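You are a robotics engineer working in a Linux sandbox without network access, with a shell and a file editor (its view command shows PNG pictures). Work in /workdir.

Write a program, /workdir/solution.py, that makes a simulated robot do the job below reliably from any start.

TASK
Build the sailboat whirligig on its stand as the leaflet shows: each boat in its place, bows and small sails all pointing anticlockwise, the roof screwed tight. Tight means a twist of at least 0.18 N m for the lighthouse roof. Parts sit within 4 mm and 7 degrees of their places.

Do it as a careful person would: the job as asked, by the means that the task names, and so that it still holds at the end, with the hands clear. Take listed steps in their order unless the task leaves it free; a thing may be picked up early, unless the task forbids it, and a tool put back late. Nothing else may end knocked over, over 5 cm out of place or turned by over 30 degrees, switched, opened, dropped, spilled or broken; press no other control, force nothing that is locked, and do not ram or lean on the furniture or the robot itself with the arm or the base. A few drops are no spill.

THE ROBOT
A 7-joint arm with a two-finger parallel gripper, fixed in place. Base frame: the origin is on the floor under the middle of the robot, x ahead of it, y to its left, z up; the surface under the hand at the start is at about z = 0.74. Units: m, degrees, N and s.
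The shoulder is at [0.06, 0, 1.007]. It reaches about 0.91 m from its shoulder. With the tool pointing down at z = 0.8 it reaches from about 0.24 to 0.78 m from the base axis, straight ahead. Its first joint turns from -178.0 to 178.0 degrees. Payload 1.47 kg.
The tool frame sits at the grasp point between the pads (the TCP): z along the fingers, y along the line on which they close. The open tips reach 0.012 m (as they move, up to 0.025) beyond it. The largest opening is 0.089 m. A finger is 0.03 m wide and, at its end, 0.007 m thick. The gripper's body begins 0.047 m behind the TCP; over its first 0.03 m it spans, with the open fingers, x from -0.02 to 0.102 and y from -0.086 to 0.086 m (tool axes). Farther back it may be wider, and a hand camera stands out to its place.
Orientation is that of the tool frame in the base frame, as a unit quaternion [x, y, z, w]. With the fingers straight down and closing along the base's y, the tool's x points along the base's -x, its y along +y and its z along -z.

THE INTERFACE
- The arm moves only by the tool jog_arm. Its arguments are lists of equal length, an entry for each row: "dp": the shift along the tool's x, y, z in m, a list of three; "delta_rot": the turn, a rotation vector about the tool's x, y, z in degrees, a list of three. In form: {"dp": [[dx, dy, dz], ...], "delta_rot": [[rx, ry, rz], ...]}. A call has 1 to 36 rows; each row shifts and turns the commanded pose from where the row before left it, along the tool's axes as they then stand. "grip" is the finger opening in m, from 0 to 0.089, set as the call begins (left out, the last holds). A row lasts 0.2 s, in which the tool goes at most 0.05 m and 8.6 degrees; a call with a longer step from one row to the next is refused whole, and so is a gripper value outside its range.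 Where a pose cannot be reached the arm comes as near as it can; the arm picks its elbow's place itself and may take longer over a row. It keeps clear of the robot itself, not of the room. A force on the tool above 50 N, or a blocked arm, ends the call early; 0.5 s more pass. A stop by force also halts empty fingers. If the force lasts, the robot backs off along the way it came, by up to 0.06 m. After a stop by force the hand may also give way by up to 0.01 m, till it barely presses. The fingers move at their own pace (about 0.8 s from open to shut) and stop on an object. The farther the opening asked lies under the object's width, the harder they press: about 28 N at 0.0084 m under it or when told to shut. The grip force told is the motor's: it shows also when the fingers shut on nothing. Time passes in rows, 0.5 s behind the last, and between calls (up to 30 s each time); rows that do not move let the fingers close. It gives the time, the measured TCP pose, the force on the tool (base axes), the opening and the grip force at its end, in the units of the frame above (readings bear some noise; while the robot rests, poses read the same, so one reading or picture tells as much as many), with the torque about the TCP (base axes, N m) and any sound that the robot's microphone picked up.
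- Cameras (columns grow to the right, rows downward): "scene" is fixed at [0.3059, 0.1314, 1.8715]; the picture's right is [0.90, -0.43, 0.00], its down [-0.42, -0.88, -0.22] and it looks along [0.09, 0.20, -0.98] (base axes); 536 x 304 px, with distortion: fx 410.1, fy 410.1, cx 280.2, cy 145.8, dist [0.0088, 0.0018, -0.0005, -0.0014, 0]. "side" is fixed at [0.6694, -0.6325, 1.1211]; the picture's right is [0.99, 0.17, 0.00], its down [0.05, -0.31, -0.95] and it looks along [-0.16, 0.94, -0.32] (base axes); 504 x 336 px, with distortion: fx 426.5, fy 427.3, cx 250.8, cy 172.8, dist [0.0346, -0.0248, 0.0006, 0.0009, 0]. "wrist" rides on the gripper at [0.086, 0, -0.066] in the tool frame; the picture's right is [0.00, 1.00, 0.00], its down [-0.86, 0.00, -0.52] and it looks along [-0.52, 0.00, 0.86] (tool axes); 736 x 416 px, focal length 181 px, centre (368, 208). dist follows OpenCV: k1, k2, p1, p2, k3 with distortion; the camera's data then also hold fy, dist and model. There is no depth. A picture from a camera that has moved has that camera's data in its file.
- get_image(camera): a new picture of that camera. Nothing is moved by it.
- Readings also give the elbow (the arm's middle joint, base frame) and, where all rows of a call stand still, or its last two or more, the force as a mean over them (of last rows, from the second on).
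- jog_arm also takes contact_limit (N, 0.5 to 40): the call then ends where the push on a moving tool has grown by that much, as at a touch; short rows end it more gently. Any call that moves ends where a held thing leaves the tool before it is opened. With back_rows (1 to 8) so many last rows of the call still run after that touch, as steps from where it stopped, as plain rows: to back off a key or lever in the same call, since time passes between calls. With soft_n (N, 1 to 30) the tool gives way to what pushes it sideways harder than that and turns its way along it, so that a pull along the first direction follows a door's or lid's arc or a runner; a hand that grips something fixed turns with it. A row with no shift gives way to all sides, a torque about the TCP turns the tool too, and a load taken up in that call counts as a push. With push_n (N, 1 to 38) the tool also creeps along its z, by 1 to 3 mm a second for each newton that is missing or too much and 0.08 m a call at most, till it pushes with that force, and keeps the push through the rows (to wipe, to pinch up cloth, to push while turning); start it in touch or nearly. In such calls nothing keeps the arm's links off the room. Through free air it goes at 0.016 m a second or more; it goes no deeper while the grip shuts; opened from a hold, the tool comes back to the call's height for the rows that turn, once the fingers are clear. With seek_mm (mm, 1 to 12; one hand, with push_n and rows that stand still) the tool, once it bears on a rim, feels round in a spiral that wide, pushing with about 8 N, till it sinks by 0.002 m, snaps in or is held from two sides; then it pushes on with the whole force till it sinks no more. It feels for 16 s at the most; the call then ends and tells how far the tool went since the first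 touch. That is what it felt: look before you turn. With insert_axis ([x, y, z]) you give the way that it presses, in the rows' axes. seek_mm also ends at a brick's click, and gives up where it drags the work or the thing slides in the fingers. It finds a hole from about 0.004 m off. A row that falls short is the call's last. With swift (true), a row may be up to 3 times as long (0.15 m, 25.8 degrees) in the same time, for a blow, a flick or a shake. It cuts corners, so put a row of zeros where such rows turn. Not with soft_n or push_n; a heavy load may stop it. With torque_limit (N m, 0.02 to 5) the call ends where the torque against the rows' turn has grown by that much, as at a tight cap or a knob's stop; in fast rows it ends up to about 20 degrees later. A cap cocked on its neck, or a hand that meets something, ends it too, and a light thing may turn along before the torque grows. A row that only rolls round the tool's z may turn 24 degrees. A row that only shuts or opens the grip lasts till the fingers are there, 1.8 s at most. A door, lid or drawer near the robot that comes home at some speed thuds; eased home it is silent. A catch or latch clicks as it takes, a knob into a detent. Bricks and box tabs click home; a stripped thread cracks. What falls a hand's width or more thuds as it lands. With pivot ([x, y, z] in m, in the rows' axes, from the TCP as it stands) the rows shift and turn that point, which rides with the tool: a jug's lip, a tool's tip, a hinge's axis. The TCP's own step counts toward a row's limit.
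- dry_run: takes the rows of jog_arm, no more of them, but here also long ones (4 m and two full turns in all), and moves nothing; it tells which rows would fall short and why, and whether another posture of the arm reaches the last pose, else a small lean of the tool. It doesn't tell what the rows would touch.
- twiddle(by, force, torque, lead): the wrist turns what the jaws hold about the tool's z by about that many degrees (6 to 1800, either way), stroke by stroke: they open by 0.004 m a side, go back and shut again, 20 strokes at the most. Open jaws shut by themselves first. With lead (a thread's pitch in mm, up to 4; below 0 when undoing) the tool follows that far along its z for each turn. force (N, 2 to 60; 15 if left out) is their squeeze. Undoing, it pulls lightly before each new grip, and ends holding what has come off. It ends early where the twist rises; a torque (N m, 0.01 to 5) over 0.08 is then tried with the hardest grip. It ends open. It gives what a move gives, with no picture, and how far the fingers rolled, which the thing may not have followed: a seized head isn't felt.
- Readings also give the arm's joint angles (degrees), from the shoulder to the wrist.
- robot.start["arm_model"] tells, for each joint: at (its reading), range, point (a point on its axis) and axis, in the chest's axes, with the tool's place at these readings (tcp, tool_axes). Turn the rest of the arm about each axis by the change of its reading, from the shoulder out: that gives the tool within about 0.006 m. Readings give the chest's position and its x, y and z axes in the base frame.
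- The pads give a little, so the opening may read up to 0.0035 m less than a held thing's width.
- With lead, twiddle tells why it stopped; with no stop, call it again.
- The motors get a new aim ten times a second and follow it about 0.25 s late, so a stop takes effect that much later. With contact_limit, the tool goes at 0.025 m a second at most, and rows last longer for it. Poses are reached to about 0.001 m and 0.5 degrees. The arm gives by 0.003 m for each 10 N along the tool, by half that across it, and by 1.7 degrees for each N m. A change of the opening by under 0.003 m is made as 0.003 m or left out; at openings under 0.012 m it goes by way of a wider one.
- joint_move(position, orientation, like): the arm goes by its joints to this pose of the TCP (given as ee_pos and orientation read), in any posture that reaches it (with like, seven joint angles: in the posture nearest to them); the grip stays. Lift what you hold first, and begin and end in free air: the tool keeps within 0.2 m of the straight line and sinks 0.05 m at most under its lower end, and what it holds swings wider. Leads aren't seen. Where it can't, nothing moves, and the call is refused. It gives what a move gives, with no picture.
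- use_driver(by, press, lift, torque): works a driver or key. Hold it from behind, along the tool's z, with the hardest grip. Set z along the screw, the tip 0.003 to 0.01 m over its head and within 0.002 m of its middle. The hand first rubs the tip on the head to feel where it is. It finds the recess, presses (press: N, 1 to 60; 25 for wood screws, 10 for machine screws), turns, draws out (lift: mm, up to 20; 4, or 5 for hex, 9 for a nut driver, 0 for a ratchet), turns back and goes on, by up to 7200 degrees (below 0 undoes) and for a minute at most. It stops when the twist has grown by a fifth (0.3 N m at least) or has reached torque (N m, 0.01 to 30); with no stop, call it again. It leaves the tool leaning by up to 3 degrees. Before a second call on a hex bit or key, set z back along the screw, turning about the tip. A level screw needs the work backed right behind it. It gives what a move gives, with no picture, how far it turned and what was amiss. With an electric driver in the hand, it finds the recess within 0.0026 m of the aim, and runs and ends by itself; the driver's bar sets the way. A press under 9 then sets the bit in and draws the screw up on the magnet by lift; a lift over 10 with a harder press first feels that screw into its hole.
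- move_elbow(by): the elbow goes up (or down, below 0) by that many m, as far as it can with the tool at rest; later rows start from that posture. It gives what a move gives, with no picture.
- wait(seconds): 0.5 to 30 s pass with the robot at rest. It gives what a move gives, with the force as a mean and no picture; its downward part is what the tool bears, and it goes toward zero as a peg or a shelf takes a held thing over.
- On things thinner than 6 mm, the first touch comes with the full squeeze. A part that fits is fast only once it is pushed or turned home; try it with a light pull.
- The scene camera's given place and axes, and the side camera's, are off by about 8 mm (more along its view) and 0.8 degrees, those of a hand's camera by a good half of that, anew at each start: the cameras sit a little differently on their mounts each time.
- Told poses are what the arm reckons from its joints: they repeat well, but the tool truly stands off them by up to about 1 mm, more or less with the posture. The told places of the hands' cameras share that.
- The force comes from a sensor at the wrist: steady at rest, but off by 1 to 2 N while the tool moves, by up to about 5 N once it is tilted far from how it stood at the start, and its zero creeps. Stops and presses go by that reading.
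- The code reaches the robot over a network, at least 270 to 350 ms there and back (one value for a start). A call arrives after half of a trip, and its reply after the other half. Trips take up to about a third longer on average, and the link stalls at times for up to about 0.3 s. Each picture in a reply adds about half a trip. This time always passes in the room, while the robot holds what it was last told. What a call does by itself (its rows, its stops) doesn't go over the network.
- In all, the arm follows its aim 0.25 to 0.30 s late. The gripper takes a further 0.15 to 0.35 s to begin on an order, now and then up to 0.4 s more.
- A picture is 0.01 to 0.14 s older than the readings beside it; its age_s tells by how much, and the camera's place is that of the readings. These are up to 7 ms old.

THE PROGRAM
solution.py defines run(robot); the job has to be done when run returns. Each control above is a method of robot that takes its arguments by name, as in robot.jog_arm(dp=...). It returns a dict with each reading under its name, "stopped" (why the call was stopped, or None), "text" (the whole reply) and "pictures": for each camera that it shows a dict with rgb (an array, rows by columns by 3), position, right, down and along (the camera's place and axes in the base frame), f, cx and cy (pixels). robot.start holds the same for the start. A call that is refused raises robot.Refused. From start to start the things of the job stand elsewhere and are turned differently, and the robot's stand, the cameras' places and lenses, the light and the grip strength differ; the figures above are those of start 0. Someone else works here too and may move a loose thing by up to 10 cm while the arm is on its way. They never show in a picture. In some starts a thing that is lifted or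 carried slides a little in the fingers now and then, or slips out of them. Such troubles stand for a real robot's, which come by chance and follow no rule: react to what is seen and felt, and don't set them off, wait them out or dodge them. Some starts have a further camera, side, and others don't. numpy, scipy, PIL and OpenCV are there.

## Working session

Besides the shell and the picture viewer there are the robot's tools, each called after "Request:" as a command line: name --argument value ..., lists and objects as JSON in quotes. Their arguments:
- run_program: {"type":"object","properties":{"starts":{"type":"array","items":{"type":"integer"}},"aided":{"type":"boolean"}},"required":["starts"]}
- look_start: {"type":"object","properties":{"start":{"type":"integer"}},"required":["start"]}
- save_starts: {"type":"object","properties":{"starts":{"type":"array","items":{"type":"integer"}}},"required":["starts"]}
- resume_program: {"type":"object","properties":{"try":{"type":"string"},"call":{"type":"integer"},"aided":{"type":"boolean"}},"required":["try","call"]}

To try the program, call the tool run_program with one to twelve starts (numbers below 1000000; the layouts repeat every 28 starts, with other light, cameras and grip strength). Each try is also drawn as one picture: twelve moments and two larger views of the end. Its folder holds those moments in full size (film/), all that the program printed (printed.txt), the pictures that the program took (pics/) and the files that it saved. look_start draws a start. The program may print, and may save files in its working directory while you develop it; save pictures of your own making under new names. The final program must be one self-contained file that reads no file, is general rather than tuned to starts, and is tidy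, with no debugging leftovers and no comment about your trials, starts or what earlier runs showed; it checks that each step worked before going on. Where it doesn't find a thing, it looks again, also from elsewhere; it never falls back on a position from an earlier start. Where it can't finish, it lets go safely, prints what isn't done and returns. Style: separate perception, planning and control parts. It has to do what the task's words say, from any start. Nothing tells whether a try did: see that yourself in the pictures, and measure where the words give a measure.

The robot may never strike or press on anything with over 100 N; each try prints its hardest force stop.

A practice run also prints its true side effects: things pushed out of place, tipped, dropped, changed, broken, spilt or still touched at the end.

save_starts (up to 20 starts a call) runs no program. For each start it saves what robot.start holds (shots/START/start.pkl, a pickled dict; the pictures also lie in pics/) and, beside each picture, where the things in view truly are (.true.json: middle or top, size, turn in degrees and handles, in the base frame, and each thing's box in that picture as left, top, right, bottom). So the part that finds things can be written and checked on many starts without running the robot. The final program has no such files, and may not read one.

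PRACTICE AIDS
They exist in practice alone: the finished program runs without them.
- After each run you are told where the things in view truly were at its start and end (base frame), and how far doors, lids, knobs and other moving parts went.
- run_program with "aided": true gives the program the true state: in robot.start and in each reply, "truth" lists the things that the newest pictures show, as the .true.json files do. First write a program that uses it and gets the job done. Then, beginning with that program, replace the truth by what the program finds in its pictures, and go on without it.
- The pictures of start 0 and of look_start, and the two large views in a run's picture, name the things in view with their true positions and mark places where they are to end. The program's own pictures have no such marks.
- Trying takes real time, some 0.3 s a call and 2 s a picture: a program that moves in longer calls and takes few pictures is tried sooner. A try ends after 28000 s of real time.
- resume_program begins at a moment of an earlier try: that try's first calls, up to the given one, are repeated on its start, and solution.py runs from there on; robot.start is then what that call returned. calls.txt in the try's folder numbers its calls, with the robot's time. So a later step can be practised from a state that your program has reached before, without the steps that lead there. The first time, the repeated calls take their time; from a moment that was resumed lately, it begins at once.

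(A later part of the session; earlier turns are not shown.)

View /workdir/runs/022_start17/film.png

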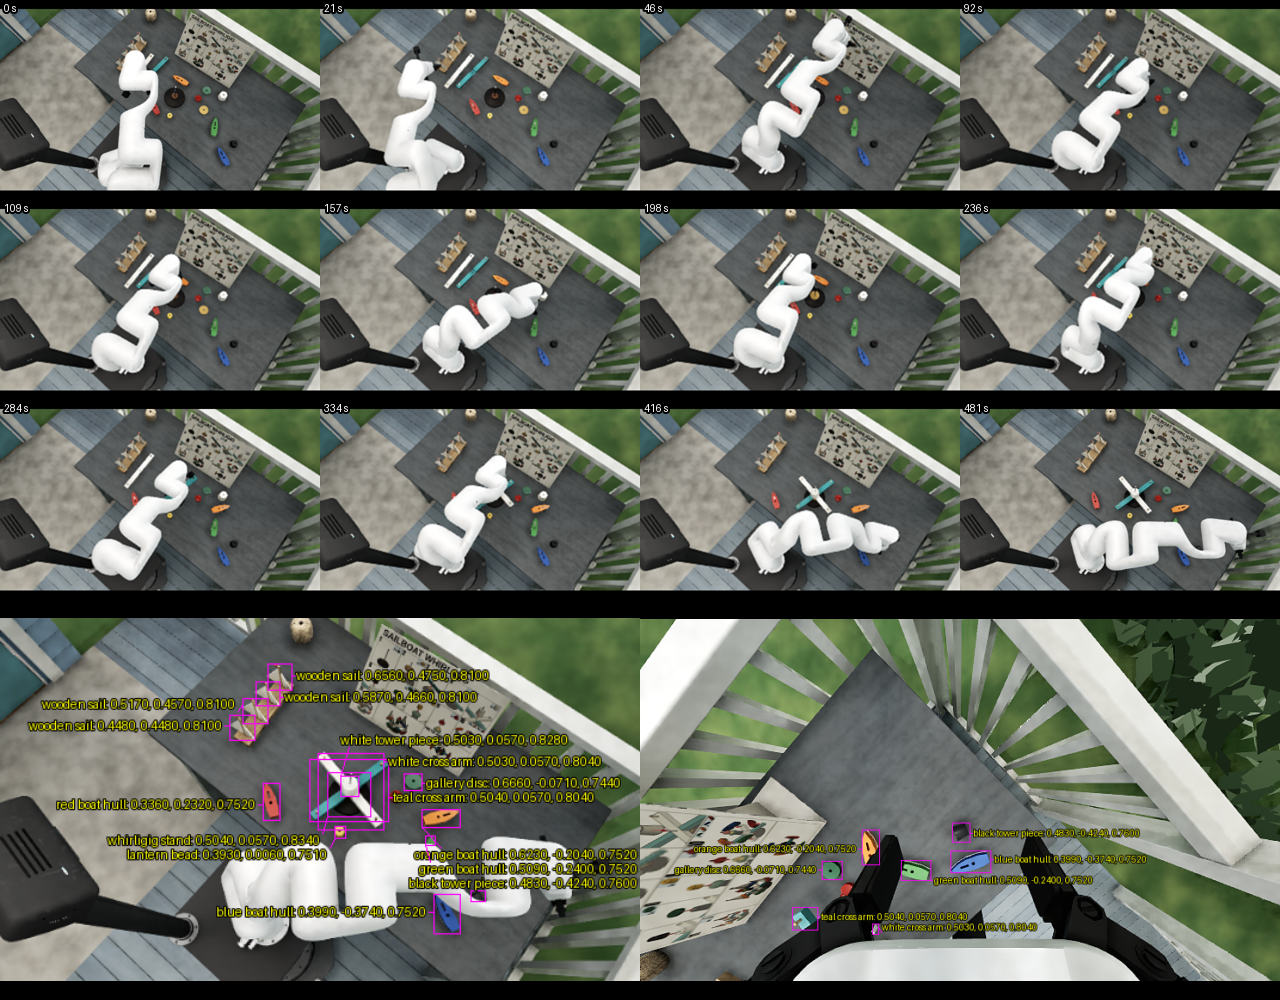

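```bash
cd /workdir && wc -l src/* && cat src/00_head.py src/10_models.py src/15_kinds.py
```

```text
  119 src/00_head.py
  251 src/10_models.py
   89 src/15_kinds.py
  229 src/20_fit.py
  478 src/30_find.py
   61 src/40_kin.py
  317 src/45_plan.py
  118 src/50_arm.py
  375 src/60_job.py
 2037 total
"""Builds the sailboat whirligig.

The file has five parts: geometry, models of the kit and of the hand, perception,
planning, control, and at the end the job itself. Lengths are in metres, angles in
degrees, and poses are 4 x 4 matrices in the robot's base frame unless noted.
"""
from collections import Counter
from contextlib import suppress
from dataclasses import dataclass
from functools import cached_property, lru_cache
from itertools import islice, product
from operator import itemgetter

import cv2
import numpy as np
from scipy.optimize import linear_sum_assignment
from scipy.spatial import ConvexHull
from scipy.spatial.distance import cdist
from scipy.spatial.transform import Rotation

MM = 0.001
TABLE_Z = 0.74
SHOULDER = np.array([0.06, 0.0, 1.007])
UP = np.array([0.0, 0.0, 1.0])


class Trouble(Exception):
    """A step did not work; the message says what was seen or felt."""


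# ======================================================================================
# Geometry
# ======================================================================================

def make_pose(rotation, position):
    pose = np.eye(4)
    pose[:3, :3], pose[:3, 3] = rotation, position
    return pose


def shift(x=0.0, y=0.0, z=0.0):
    return make_pose(np.eye(3), (x, y, z))


def turn(axis, degrees):
    i, j = {"x": (1, 2), "y": (2, 0), "z": (0, 1)}[axis]
    cos, sin = np.cos(np.radians(degrees)), np.sin(np.radians(degrees))
    pose = np.eye(4)
    pose[i, i], pose[i, j], pose[j, i], pose[j, j] = cos, -sin, sin, cos
    return pose


def twist(vector):
    """The pose for a rotation vector (radians) followed by a shift."""
    return make_pose(Rotation.from_rotvec(vector[:3]).as_matrix(), vector[3:])


def inverse(pose):
    return np.linalg.inv(pose)


def about(point, motion):
    """A motion carried out about a point instead of the origin."""
    return shift(*point) @ motion @ shift(*-np.asarray(point))


def apply(pose, points):
    return np.asarray(points) @ pose[:3, :3].T + pose[:3, 3]


def unit(vectors):
    return vectors / np.maximum(np.linalg.norm(vectors, axis=-1, keepdims=True), 1e-12)


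def wrap(degrees):
    return (degrees + 180.0) % 360.0 - 180.0


def heading(pose):
    return np.degrees(np.arctan2(pose[1, 0], pose[0, 0]))


def tilt_of(pose):
    return np.degrees(np.arccos(np.clip(pose[2, 2], -1.0, 1.0)))


def rotation_between(first, second):
    """The rotation vector (degrees, axes of first) that leads from first to second."""
    return Rotation.from_matrix(first[:3, :3].T @ second[:3, :3]).as_rotvec(degrees=True)


def has_moved(before, after, distance=6 * MM, angle=5):
    return (np.linalg.norm(before[:3, 3] - after[:3, 3]) > distance
            or np.linalg.norm(rotation_between(before, after)) > angle)


def gap(first, second):
    """Distance between the origins of two poses, seen from above."""
    return np.linalg.norm(first[:2, 3] - second[:2, 3])


def bearing(point):
    return np.degrees(np.arctan2(point[1] - SHOULDER[1], point[0] - SHOULDER[0]))


def radius(point):
    return np.hypot(point[0] - SHOULDER[0], point[1] - SHOULDER[1])


def polar(direction, distance, z):
    """A pose at a bearing and distance from the shoulder, its x axis pointing outward."""
    return shift(*SHOULDER[:2], z) @ turn("z", direction) @ shift(distance)


def upright(x, y, z, yaw=0.0):
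    return shift(x, y, z) @ turn("z", yaw)


FINGERS_DOWN = turn("x", 180)


# ======================================================================================
# Models of the kit and of the hand (dimensions in millimetres)
# ======================================================================================

class Shape:
    """A rigid thing: the edges a camera sees, convex solids, and points on its surface.

    underside is a shape with further edges, which count only for a camera that isn't well above.
    """

    def __init__(self, underside=None):
        self.underside = underside
        self.points = np.zeros((0, 3))
        self.tangents = np.zeros((0, 3))
        self.weights = np.zeros(0)
        self.cones = []
        self.solids = []
        self.corners = []

    def _add(self, points, tangents, weight):
        self.points = np.vstack([self.points, points * MM])
        self.tangents = np.vstack([self.tangents, tangents])
        self.weights = np.append(self.weights, np.full(len(points), weight))

    def line(self, corners, weight=1.0, spacing=3.0):
        corners = np.array(corners, float)
        for start, end in zip(corners, corners[1:]):
            count = max(1, round(np.linalg.norm(end - start) / spacing))
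            along = (np.arange(count)[:, None] + 1.0) / (count + 1)
            self._add(start + along * (end - start), np.tile(unit(end - start), (count, 1)), weight)
        return self

    def loop(self, outline, z, weight=1.0, spacing=3.0):
        return self.line([(x, y, z) for x, y in outline + outline[:1]], weight, spacing)

    def ring(self, r, z, x=0.0, weight=1.0):
        angle = np.linspace(0, 2 * np.pi, int(np.clip(2 * r, 16, 80)), endpoint=False)
        cos, sin, zero = np.cos(angle), np.sin(angle), 0 * angle
        self._add(np.c_[x + r * cos, r * sin, z + zero], np.c_[-sin, cos, zero], weight)
        return self

    def solid(self, corners):
        corners = np.array(corners, float) * MM
        planes = np.unique(ConvexHull(corners).equations.round(7), axis=0)
        self.solids.append(planes)
        self.corners.append(corners)
        return self

    def prism(self, outline, bottom, top):
        return self.solid([(x, y, z) for x, y in outline for z in (bottom, top)])

    def cone(self, r0, z0, r1, z1, x=0.0, weight=1.0):
        """A truncated cone; its outline in a picture depends on where the camera is."""
        self.cones.append((np.array([x, 0, z0]) * MM, np.array([r0, r1, z1 - z0]) * MM, weight))
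        angle = np.linspace(0, 2 * np.pi, 24 if r0 > 6 else 8, endpoint=False)
        return self.solid([(x + r * np.cos(a), r * np.sin(a), z)
                           for r, z in ((r0, z0), (r1, z1)) for a in angle])

    def join(self, other, pose):
        """Adds another shape, which stands upright at a pose."""
        self._add(apply(pose, other.points) / MM, other.tangents @ pose[:3, :3].T, other.weights)
        self.cones += [(apply(pose, foot), sizes, weight) for foot, sizes, weight in other.cones]
        self.solids += [planes @ inverse(pose) for planes in other.solids]
        self.corners += [apply(pose, corners) for corners in other.corners]

    @cached_property
    def boxes(self):
        """The low and the high corner of a box round each solid."""
        return np.array([(corners.min(0), corners.max(0)) for corners in self.corners])

    @cached_property
    def middle(self):
        return (self.boxes[:, 0].min(0) + self.boxes[:, 1].max(0)) / 2

    @cached_property
    def extent(self):
        return np.linalg.norm(np.vstack(self.corners) - self.middle, axis=1).max()

    @cached_property
    def skin(self):
        """Points on the surface, some millimetres apart."""
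        points, spacing = list(self.corners), max(5 * MM, self.extent / 20)
        for planes, (low, high) in zip(self.solids, self.boxes):
            counts = np.ceil((high - low) / spacing).astype(int) + 1
            grid = np.stack(np.meshgrid(*map(np.linspace, low, high, counts)), -1).reshape(-1, 3)
            depth = (grid @ planes[:, :3].T + planes[:, 3]).max(1)
            points.append(grid[(depth < 0.3 * MM) & (depth > -0.8 * spacing)])
        return np.vstack(points)

    def bottom(self, pose):
        """The height of the shape's lowest point at a pose."""
        return apply(pose, np.vstack(self.corners))[:, 2].min()

    def distance(self, pose, points, far=0.04):
        """About how far the nearest of the points lies from the shape at a pose; far at most."""
        local = apply(inverse(pose), points)
        local = local[np.linalg.norm(local - self.middle, axis=1) < self.extent + far]
        return min((local @ planes[:, :3].T + planes[:, 3]).max(1).min(initial=far) for planes in self.solids)

    def edges_from(self, eye):
        """Edge points, their directions and weights, for a camera at eye (own frame)."""
        found = [(self.points, self.tangents, self.weights)]
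        if self.underside and eye[2] < 0.04:
            found.append(self.underside.edges_from(eye))
        for foot, (r0, r1, height), weight in self.cones:
            x, y, z = eye - foot
            cosine = (r0 + (r1 - r0) * z / height) / max(np.hypot(x, y), 1e-6)
            if abs(cosine) > 0.97:
                continue
            count = int(np.clip(height / (3 * MM), 2, 24))
            along = (np.arange(count)[:, None] + 0.5) / count
            for side in (-1, 1):
                angle = np.arctan2(y, x) + side * np.arccos(cosine)
                out = np.array([np.cos(angle), np.sin(angle), 0.0])
                low, high = foot + r0 * out, foot + r1 * out + height * UP
                found.append((low + along * (high - low), np.tile(unit(high - low), (count, 1)),
                              np.full(count, weight)))
        return [np.concatenate(column) for column in zip(*found)]

    def hides(self, points, eye, margin):
        """Which points (own frame) lie behind this shape, grown by margin, seen from eye."""
        hidden = np.zeros(len(points), bool)
        if np.all(np.linalg.norm(np.cross(unit(points - eye), self.middle - eye), axis=1)
                  > self.extent + margin):
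            return hidden
        for planes in self.solids:
            outside = points @ planes[:, :3].T + planes[:, 3] - margin
            rate = (eye - points) @ planes[:, :3].T
            crossing = -outside / np.where(np.abs(rate) < 1e-12, 1e-12, rate)
            enter = np.where(rate < 0, crossing, 0.0).max(1)
            leave = np.where(rate >= 0, crossing, 1.0).min(1)
            hidden |= np.maximum(enter, 0.0) < np.minimum(leave, 1.0)
        return hidden


def rectangle(x0, x1, half_width):
    return [(x0, -half_width), (x1, -half_width), (x1, half_width), (x0, half_width)]


def circle(r):
    return [(r * np.cos(a), r * np.sin(a)) for a in np.linspace(0, 2 * np.pi, 32, endpoint=False)]


HULL_OUTLINE = [(-45, -12.5), (-21, -18), (15, -18), (44, -12), (67.5, 0),
                (44, 12), (15, 18), (-21, 18), (-45, 12.5)]
SAIL_PANELS = [([(-11.7, 0), (11.7, 0), (11.7, 14), (-11.7, 14)], 2.5),    # tab
               ([(-16, 14), (16, 14), (16, 22), (-16, 22)], 2.5),          # shoulder
               ([(-3.5, 22), (3.5, 22), (3.5, 128), (-3.5, 128)], 2.5),    # mast
               ([(-60, 24), (-3.5, 22), (-3.5, 114.5)], 2.0),              # mainsail
               ([(3.5, 22), (36, 24), (3.5, 92.5)], 2.0),                  # small sail
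               ([(-3.5, 116), (-3.5, 127), (-22.5, 121.5)], 1.5)]          # flag
SLOT_PLACES = (-105, -35, 35, 105)


def drilled_cone(foot, top, height):
    shape = Shape(Shape().ring(foot, 0, weight=0.7).ring(4.5, 0, weight=2)).cone(foot, 0, top, height)
    return shape.ring(top, height).ring(4.5, height, weight=2).ring(foot, 0, weight=0.3)


def roof_shape():
    shape = Shape(Shape().ring(20, 0, weight=0.7)).cone(20, 0, 20, 10).cone(20, 10, 3, 28).cone(5, 32, 2.5, 39)
    return shape.ring(20, 10).ring(20, 0, weight=0.3).ring(2.5, 39).ring(5, 32, weight=0.5)


def stand_shape():
    shape = Shape().cone(65, 0, 65, 12, weight=0.3).cone(20, 12, 20, 40, weight=0.3)
    shape.cone(4, 40, 4, 186).ring(3, 188, weight=2)
    return shape.ring(65, 12, weight=0.5).ring(20, 40)


def arm_shape(notch_on_top):
    shape = Shape(Shape())
    bottom, top = (0, 9) if notch_on_top else (9, 18)
    for end in (-1, 1):
        shape.prism(rectangle(14.5 * end, 140 * end, 14), 0, 18)
        shape.underside.line([(14.5 * end, -14, 0), (140 * end, -14, 0), (140 * end, 14, 0),
                              (14.5 * end, 14, 0)], spacing=4)
        shape.underside.line([(-14.5, 14 * end, bottom), (14.5, 14 * end, bottom)])
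        shape.line([(14.5 * end, -14, 18), (140 * end, -14, 18), (140 * end, 14, 18),
                    (14.5 * end, 14, 18)], spacing=4)
        shape.cone(4, 18, 4, 33, x=122 * end).ring(4, 33, x=122 * end)
        if notch_on_top:
            shape.line([(14.5 * end, -14, 18), (14.5 * end, 14, 18)], weight=0.5)
        shape.line([(-14.5, 14 * end, top), (14.5, 14 * end, top)])
    return shape.prism(rectangle(-14.5, 14.5, 14), bottom, top).ring(4.5, top, weight=2)


def hull_shape():
    underside = Shape().loop(rectangle(-14.5, 14.5, 18), 0)     # the groove, the keel line and the white stripe
    for z in (0, 5, 10):
        underside.loop(HULL_OUTLINE, z, weight=0.6)
    shape = Shape(underside).prism(HULL_OUTLINE, 0, 24).loop(HULL_OUTLINE, 24, weight=0.6)
    return shape.ring(5, 24, weight=2).loop(rectangle(13.8, 38.2, 3.2), 24, weight=2, spacing=2)


def sail_shape():
    shape = Shape()
    for outline, half_thickness in SAIL_PANELS:
        shape.solid([(x, y, z) for x, z in outline for y in (-half_thickness, half_thickness)])
        for y in (-half_thickness, half_thickness):
            shape.line([(x, y, z) for x, z in outline + outline[:1]], spacing=4)
        for x, z in outline:
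            shape.line([(x, -half_thickness, z), (x, half_thickness, z)], spacing=1.2)
    return shape


def rack_shape():
    shape = Shape().prism(rectangle(-130, 130, 30), 0, 20).loop(rectangle(-130, 130, 30), 20, spacing=5)
    for x in SLOT_PLACES:
        shape.loop(rectangle(x - 3.1, x + 3.1, 12.2), 20, weight=0.5)
    return shape


def leaflet_shape():
    face = [(0, -210, 2), (0, 210, 2), (150, 210, 265), (150, -210, 265)]
    shape = Shape().solid(face + [(x, y, 0) for x in (0, 190) for y in (-210, 210)])
    return shape.line(face + face[:1], spacing=10)


def fingertip(opening):
    """How far the tips reach beyond the TCP: the fingers ride on a linkage."""
    return -0.0299 + np.sqrt(0.055 ** 2 - (opening / 2 - 0.009) ** 2)


def hand_boxes(opening):
    """The hand as boxes (low and high corner, tool frame); the first two are the tips."""
    half, tip = opening / 2 / MM, fingertip(opening) / MM
    boxes = []
    for x, thick, z0, z1 in ((15, 7, tip - 17, tip), (16, 11, tip - 38, tip - 17),
                             (16, 19, tip - 52, tip - 38), (16, 36, tip - 70, tip - 52)):
        boxes += [((-x, half, z0), (x, half + thick, z1)), ((-x, -half - thick, z0), (x, -half, z1))]
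    knuckle = min(half + 56, 87)
    boxes += [((-12, -knuckle, -100), (12, knuckle, tip - 62)),
              ((-28, -54, -75), (28, 54, -47)),
              ((-39, -54, -175), (39, 54, -75)),
              ((-63, -22, -120), (-30, 22, -78)),
              ((70, -18, -100), (108, 18, -58)),
              ((30, -8, -130), (80, 8, -85)),
              ((-50, -50, -290), (50, 50, -175))]
    return np.array(boxes) * MM


@lru_cache(maxsize=None)
def hand_shape(opening_mm):
    """The fingers and the palm, which hide things from the hand camera."""
    shape = Shape()
    for low, high in hand_boxes(opening_mm * MM)[:10]:
        shape.solid(list(product(*zip(low / MM, high / MM))))
    return shape


@dataclass(frozen=True, eq=False)
class Grip:
    """A way to pinch a part: the jaws close along axis onto point, and their tips reach depth past it.

    A makeshift grip leaves the part's pose in the hand in doubt, and serves only to shift it.
    """
    point: np.ndarray
    axis: np.ndarray
    width: float
    depth: float
    cost: float
    makeshift: bool


@dataclass(frozen=True, eq=False)
class Kind:
    """A sort of thing.

    symmetry is the turn about its z axis that leaves it alike (0: any turn), and slant is
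    how far the hand may lean when it fits the part.
    """
    name: str
    shape: Shape
    colour: str
    symmetry: int = 360
    grips: tuple = ()
    slant: float = 0.0


@dataclass(frozen=True, eq=False)
class Joint:
    """Where a part sits on the thing that bears it, and how far it slides down to get there."""
    kind: Kind
    base: Kind
    offset: np.ndarray
    depth: float


def pinch(x, z, width, depth, axis=(0, 1, 0), cost=0.0, makeshift=False):
    return Grip(np.array([x, 0, z]) * MM, np.array(axis), width * MM, depth * MM, cost, makeshift)


def askew(z, width, depth):
    """Grips with the hand leaning sideways, for a part that lies crosswise at the end of the reach."""
    return [pinch(0, z, width, depth, turn("x", roll)[:3, 1], abs(roll) / 3, True) for roll in (10, -10, 18, -18)]


def round_part(name, shape, colour, grip, slant=10):
    return Kind(name, shape, colour, 0, (grip,), slant)


def on_rod(kind, height, yaw=0):
    return Joint(kind, STAND, upright(0, 0, height * MM, yaw), (188 - height) * MM)


def on_peg(kind, arm, end):
    return Joint(kind, arm, turn("z", end) @ shift(122 * MM, 0, 13 * MM) @ turn("z", 90), 15 * MM)


ARM_GRIPS = (pinch(0, 9, 28, 7), *askew(9, 28, 7), pinch(25, 9, 18, 7, UP, makeshift=True),
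             pinch(35, 9, 28, 7, cost=3, makeshift=True), pinch(80, 9, 28, 7, cost=9, makeshift=True))
HULL_GRIPS = (pinch(0, 14, 36, 6), *askew(14, 36, 6), pinch(0, 12, 24, 6, UP, makeshift=True))
SAIL_GRIPS = (pinch(0, 82, 5, 6), pinch(0, 94, 5, 6, cost=1), pinch(-9.5, 121.5, 26, 8.5, (1, 0, 0), cost=6),
              pinch(0, -3, 23.4, 6, (1, 0, 0), cost=8, makeshift=True))

STAND = Kind("stand", stand_shape(), "black", 0)
RACK = Kind("rack", rack_shape(), "wood", 180)
LEAFLET = Kind("leaflet", leaflet_shape(), "print")
BRASS_DISC = round_part("brass disc", drilled_cone(28, 28, 8), "brass", pinch(0, 5, 56, 2))
TEAL_ARM = Kind("teal arm", arm_shape(True), "teal", 180, ARM_GRIPS, 10)
WHITE_ARM = Kind("white arm", arm_shape(False), "white", 180, ARM_GRIPS, 10)
WHITE_TOWER = round_part("white tower piece", drilled_cone(26, 22, 45), "white", pinch(0, 34, 46.5, 6))
BLACK_TOWER = round_part("black tower piece", drilled_cone(22, 17, 35), "black", pinch(0, 24, 39, 6))
GALLERY = round_part("gallery disc", drilled_cone(27, 27, 9), "sea green", pinch(0, 5, 54, 3))
LANTERN = round_part("lantern bead", drilled_cone(15, 15, 22), "yellow", pinch(0, 11, 30, 6))
ROOF = round_part("roof", roof_shape(), "red", pinch(0, 5, 40, 3), slant=0)
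HULLS = [Kind(colour + " hull", hull_shape(), colour, 360, HULL_GRIPS, 35)
         for colour in ("red", "blue", "orange", "green")]
SAIL = Kind("sail", sail_shape(), "canvas", 360, SAIL_GRIPS, 48)

RACK_JOINTS = [Joint(SAIL, RACK, shift(x * MM, 0, 6 * MM) @ turn("z", 90), 14 * MM) for x in SLOT_PLACES]
ROD_JOINTS = [on_rod(BRASS_DISC, 40), on_rod(TEAL_ARM, 48), on_rod(WHITE_ARM, 48, 90), on_rod(WHITE_TOWER, 66),
              on_rod(BLACK_TOWER, 111), on_rod(GALLERY, 146), on_rod(LANTERN, 155), on_rod(ROOF, 182)]
HULL_JOINTS = [on_peg(HULLS[0], TEAL_ARM, 0), on_peg(HULLS[1], WHITE_ARM, 0),
               on_peg(HULLS[2], TEAL_ARM, 180), on_peg(HULLS[3], WHITE_ARM, 180)]
SAIL_JOINTS = [Joint(SAIL, hull, shift(26 * MM, 0, 10 * MM), 14 * MM) for hull in HULLS]
LEAFLET_JOINTS = ROD_JOINTS + HULL_JOINTS + SAIL_JOINTS
```

```bash
cd /workdir && cat src/20_fit.py
```

```text
# ======================================================================================
# Perception
# ======================================================================================

CAMERA_MOUNT = shift(0.0865, 0, -0.067) @ turn("y", -31.16) @ turn("z", 90)

# How far a fit may turn a body (degrees) and shift it (mm) about and along x, y and z.
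ON_TABLE = (0, 0, 5, 8, 8, 0)
ON_SEAT = (0, 0, 2, 1.5, 1.5, 0)
IN_HAND = (1.5, 5, 0, 4, 1.5, 4)
SLIDING = (0, 5, 0, 0, 0.5, 4)
TUMBLED = (8, 8, 8, 6, 6, 6)

# Hue range (degrees), then the saturations and brightnesses (table = 1) at which a match
# is nil and full.
COLOURS = {
    "table": (None, (0.16, 0.08), (0.4, 0.6)),
    "white": (None, (0.33, 0.25), (1.1, 2.1)),
    "canvas": (None, (0.45, 0.35), (1.1, 1.8)),
    "black": (None, (9, 8), (0.95, 0.35)),
    "red": ((-12, 16), (0.25, 0.35), (0.3, 0.5)),
    "orange": ((20, 45), (0.24, 0.32), (0.8, 1.1)),
    "wood": ((18, 45), (0.11, 0.19), (0.8, 1.1)),
    "brass": ((24, 56), (0.1, 0.18), (0.6, 0.8)),
    "yellow": ((35, 62), (0.12, 0.2), (0.7, 1.0)),
    "green": ((95, 128), (0.09, 0.17), (0.25, 0.45)),
    "sea green": ((127, 160), (0.07, 0.15), (0.25, 0.45)),
    "teal": ((163, 198), (0.14, 0.22), (0.25, 0.45)),
    "blue": ((205, 236), (0.2, 0.3), (0.25, 0.45)),
}


@dataclass(eq=False)
class Body:
    """A thing and its pose (in the tool frame while it is held).

    joint is where it sits, if it isn't loose, and checked tells that it was seen to be home there.
    """
    kind: Kind
    pose: np.ndarray
    held: bool = False
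    joint: Joint = None
    checked: bool = False

    @property
    def shape(self):
        return self.kind.shape

    @property
    def middle(self):
        return apply(self.pose, self.shape.middle)

    def pose_in(self, view):
        return view.tool @ self.pose if self.held else self.pose


class HandCamera:
    """How the camera truly sits, relative to its told pose, and how it shows the table's grey."""

    def __init__(self):
        self.error = np.zeros(6)
        self.correction = np.eye(4)
        self.grey = np.full(3, 110, np.float32)


def ramp(values, nil, full):
    return np.clip((values - nil) / (full - nil), 0, 1)


class View:
    """One picture of the hand camera."""

    def __init__(self, picture, camera, opening):
        axes = np.column_stack([picture["right"], picture["down"], picture["along"]])
        self.told = make_pose(Rotation.from_matrix(axes).as_matrix(), picture["position"])
        self.tool = self.told @ inverse(CAMERA_MOUNT)
        self.camera, self.hand = camera, hand_shape(round(opening / MM))
        self.focal = picture["f"]
        self.centre = np.array([picture["cx"], picture["cy"]]) - 0.5
        self.image = cv2.GaussianBlur(np.asarray(picture["rgb"], np.float32), (0, 0), 0.6)
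        self.size = np.array(self.image.shape[1::-1])

    @property
    def pose(self):
        return self.told @ self.camera.correction

    def project(self, points):
        local = apply(inverse(self.pose), points)
        return self.centre + self.focal * local[..., :2] / np.maximum(local[..., 2:], 1e-3)

    def sample(self, pixels, image):
        return cv2.remap(image, np.asarray(pixels, np.float32), None, cv2.INTER_LINEAR,
                         borderMode=cv2.BORDER_REPLICATE)

    @cached_property
    def tints(self):
        return cv2.split(cv2.cvtColor(self.image / self.camera.grey, cv2.COLOR_RGB2HSV))

    @lru_cache(maxsize=64)
    def likeness(self, colour):
        """For each pixel, how well it matches one of the COLOURS (or print), from 0 to 1."""
        if colour == "print":
            shade = np.log(self.image.mean(2) + 8)
            return ramp(cv2.GaussianBlur(abs(shade - cv2.GaussianBlur(shade, (0, 0), 2)), (0, 0), 2), 0.02, 0.04)
        hues, saturations, brightnesses = COLOURS[colour]
        hue, saturation, brightness = self.tints
        match = ramp(saturation, *saturations) * ramp(brightness, *brightnesses)
        if hues:
            match *= ramp(abs(wrap(hue - sum(hues) / 2)) - (hues[1] - hues[0]) / 2, 4, -4)
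        return match

    def silhouette(self, shape, pose, grow=0):
        """The pixels that a shape covers, grown (or shrunk) by some pixels."""
        mask = np.zeros(self.image.shape[:2], np.uint8)
        for corners in shape.corners:
            if apply(inverse(self.pose) @ pose, corners)[:, 2].max() > 0.02:
                pixels = np.clip(self.project(apply(pose, corners)), -5e4, 5e4)
                cv2.fillConvexPoly(mask, cv2.convexHull((8 * pixels).round().astype(np.int32)), 1, shift=3)
        kernel = np.ones((2 * abs(grow) + 1,) * 2, np.uint8)
        return (cv2.dilate if grow > 0 else cv2.erode)(mask, kernel) > 0

    @cached_property
    def hand_pixels(self):
        return self.silhouette(self.hand, self.tool, 5)

    @cached_property
    def steepness(self):
        """For each pixel, the cosine between its ray and the plumb line."""
        pixels = np.dstack(np.meshgrid(*map(np.arange, self.size)))
        rays = unit(np.dstack([pixels - self.centre, np.full(pixels.shape[:2], self.focal)]))
        return np.maximum(-rays @ self.told[2, :3], 0).astype(np.float32)

    def free_of(self, others):
        """The pixels that show neither the hand nor any of the others."""
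        covered = self.hand_pixels.copy()
        for body in others:
            covered |= self.silhouette(body.shape, body.pose_in(self), 1)
        return ~covered

    def colour_distance(self, colour, others):
        """For each pixel, how far off the nearest one of a colour is; little where others cover it."""
        own = (self.likeness(colour) > 0.3) & ~self.hand_pixels
        for body in others:
            own &= ~self.silhouette(body.shape, body.pose_in(self), 2) | (self.likeness(body.kind.colour) < 0.1)
        distance = cv2.distanceTransform(np.uint8(~own), cv2.DIST_L2, 3)
        return np.where(self.free_of(others), 6 * np.log1p(distance / 6), np.minimum(distance, 5)).astype(np.float32)

    def sees(self, points, others=()):
        """Which points are in the picture and hidden neither by the hand nor by others."""
        pixels, eye = self.project(points), self.pose[:3, 3]
        seen = ((pixels > 4) & (pixels < self.size - 5)).all(-1)
        for shape, pose in [(self.hand, self.tool)] + [(b.shape, b.pose_in(self)) for b in others]:
            back = inverse(pose)
            seen[seen] = ~shape.hides(apply(back, points[seen]), apply(back, eye), 1.2 * MM)
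        return seen

    def edges_of(self, body, others=()):
        """The visible edge points of a body: places, pixels, pixel normals and weights."""
        pose = body.pose_in(self)
        eye = apply(inverse(pose), self.pose[:3, 3])
        points, tangents, weights = body.shape.edges_from(eye)
        seen = ~body.shape.hides(points, eye, -0.25 * MM)
        points, tangents = apply(pose, points), tangents @ pose[:3, :3].T
        seen[seen] = self.sees(points[seen], [b for b in others if b is not body])
        points, pixels = points[seen], self.project(points[seen])
        along = unit(self.project(points + 0.5 * MM * tangents[seen]) - pixels)
        return points, pixels, along[:, ::-1] * (1, -1), weights[seen]

    def find_edges(self, pixels, normals, reach):
        """For each pixel, the offset along its normal to the likeliest edge, and how distinct that is."""
        steps = np.arange(-reach - 2.0, reach + 2.01, 0.5)
        profile = self.sample(pixels[:, None] + steps[:, None] * normals[:, None], self.image)
        slope = np.linalg.norm(profile[:, 2:] - profile[:, :-2], axis=2)
        before, middle, after = slope[:, :-2], slope[:, 1:-1], slope[:, 2:]
        merit = np.sqrt(middle) * np.exp(-0.5 * (steps[2:-2] / (0.6 * reach)) ** 2)
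        merit *= (middle >= before) & (middle > after)
        pick = np.arange(len(pixels)), merit.argmax(1)
        bend = np.minimum(before[pick] - 2 * middle[pick] + after[pick], -1e-6)
        offset = steps[2:-2][pick[1]] + np.clip(0.25 * (before[pick] - after[pick]) / bend, -0.5, 0.5)
        return offset, np.clip((middle[pick] - 2.0) / 10.0, 0.0, 1.0) * (merit[pick] > 0)


def fit(bodies, views, others=(), play=ON_TABLE, reaches=(4, 3, 2, 1.5, 1.5), calibrate=False):
    """Moves the bodies (and the camera's mount) until their edges lie on those in the views."""
    camera, everything = views[0].camera, list(bodies) + [b for b in others if b not in bodies]
    play = np.tile(np.r_[np.radians(play[:3]), np.array(play[3:]) * MM], len(bodies))
    play = np.r_[play, np.r_[np.radians([0.8] * 3), [6 * MM] * 3] * calibrate]
    free, moved = play > 0, np.r_[np.zeros(6 * len(bodies)), camera.error]
    for reach in reaches:
        rows, offsets, weights = [np.zeros((0, len(play)))], [np.zeros(0)], [np.zeros(0)]
        for view, (index, body) in product(views, enumerate(bodies)):
            points, pixels, normals, weight = view.edges_of(body, everything)
            if len(points) < 5:
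                continue
            offset, distinct = view.find_edges(pixels, normals, reach)
            local = apply(inverse(view.pose), points)
            pull = np.c_[normals, -(normals * local[:, :2]).sum(1) / local[:, 2]] * view.focal / local[:, 2:]
            frame = (view.tool if body.held else np.eye(4)) @ shift(*body.middle)
            own_pull = pull @ view.pose[:3, :3].T @ frame[:3, :3]
            row = np.zeros((len(points), len(play)))
            row[:, 6 * index:6 * index + 6] = np.c_[np.cross(apply(inverse(frame), points), own_pull), own_pull]
            row[:, -6:] = -np.c_[np.cross(local, pull), pull]
            rows.append(row)
            offsets.append(offset)
            weights.append(weight * distinct)
        rows, offsets, weights = np.vstack(rows)[:, free], np.concatenate(offsets), np.concatenate(weights)
        step, stiffness = np.zeros(len(play)), 1 / play[free] ** 2
        for scale in (0.6, 0.4, 0.3, 0.3):
            trust = weights / (1 + ((offsets - rows @ step[free]) / (scale * reach)) ** 2) ** 2
            step[free] = np.linalg.solve(rows.T * trust @ rows + np.diag(stiffness),
                                         rows.T @ (trust * offsets) - stiffness * moved[free])
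        moved += step
        camera.error, camera.correction = moved[-6:].copy(), twist(moved[-6:])
        for index, body in enumerate(bodies):
            body.pose = about(body.middle, twist(step[6 * index:6 * index + 6])) @ body.pose


def support(body, views, others=()):
    """The share of a body's visible edges that the views bear out (0 if too few are visible)."""
    agreed = total = 0.0
    for view in views:
        points, pixels, normals, weight = view.edges_of(body, others)
        if len(points) >= 5:
            offset, distinct = view.find_edges(pixels, normals, 1.5)
            agreed += (weight * distinct * np.exp(-0.5 * (offset / 0.8) ** 2)).sum()
            total += weight.sum()
    return agreed / max(total, 15.0)
```

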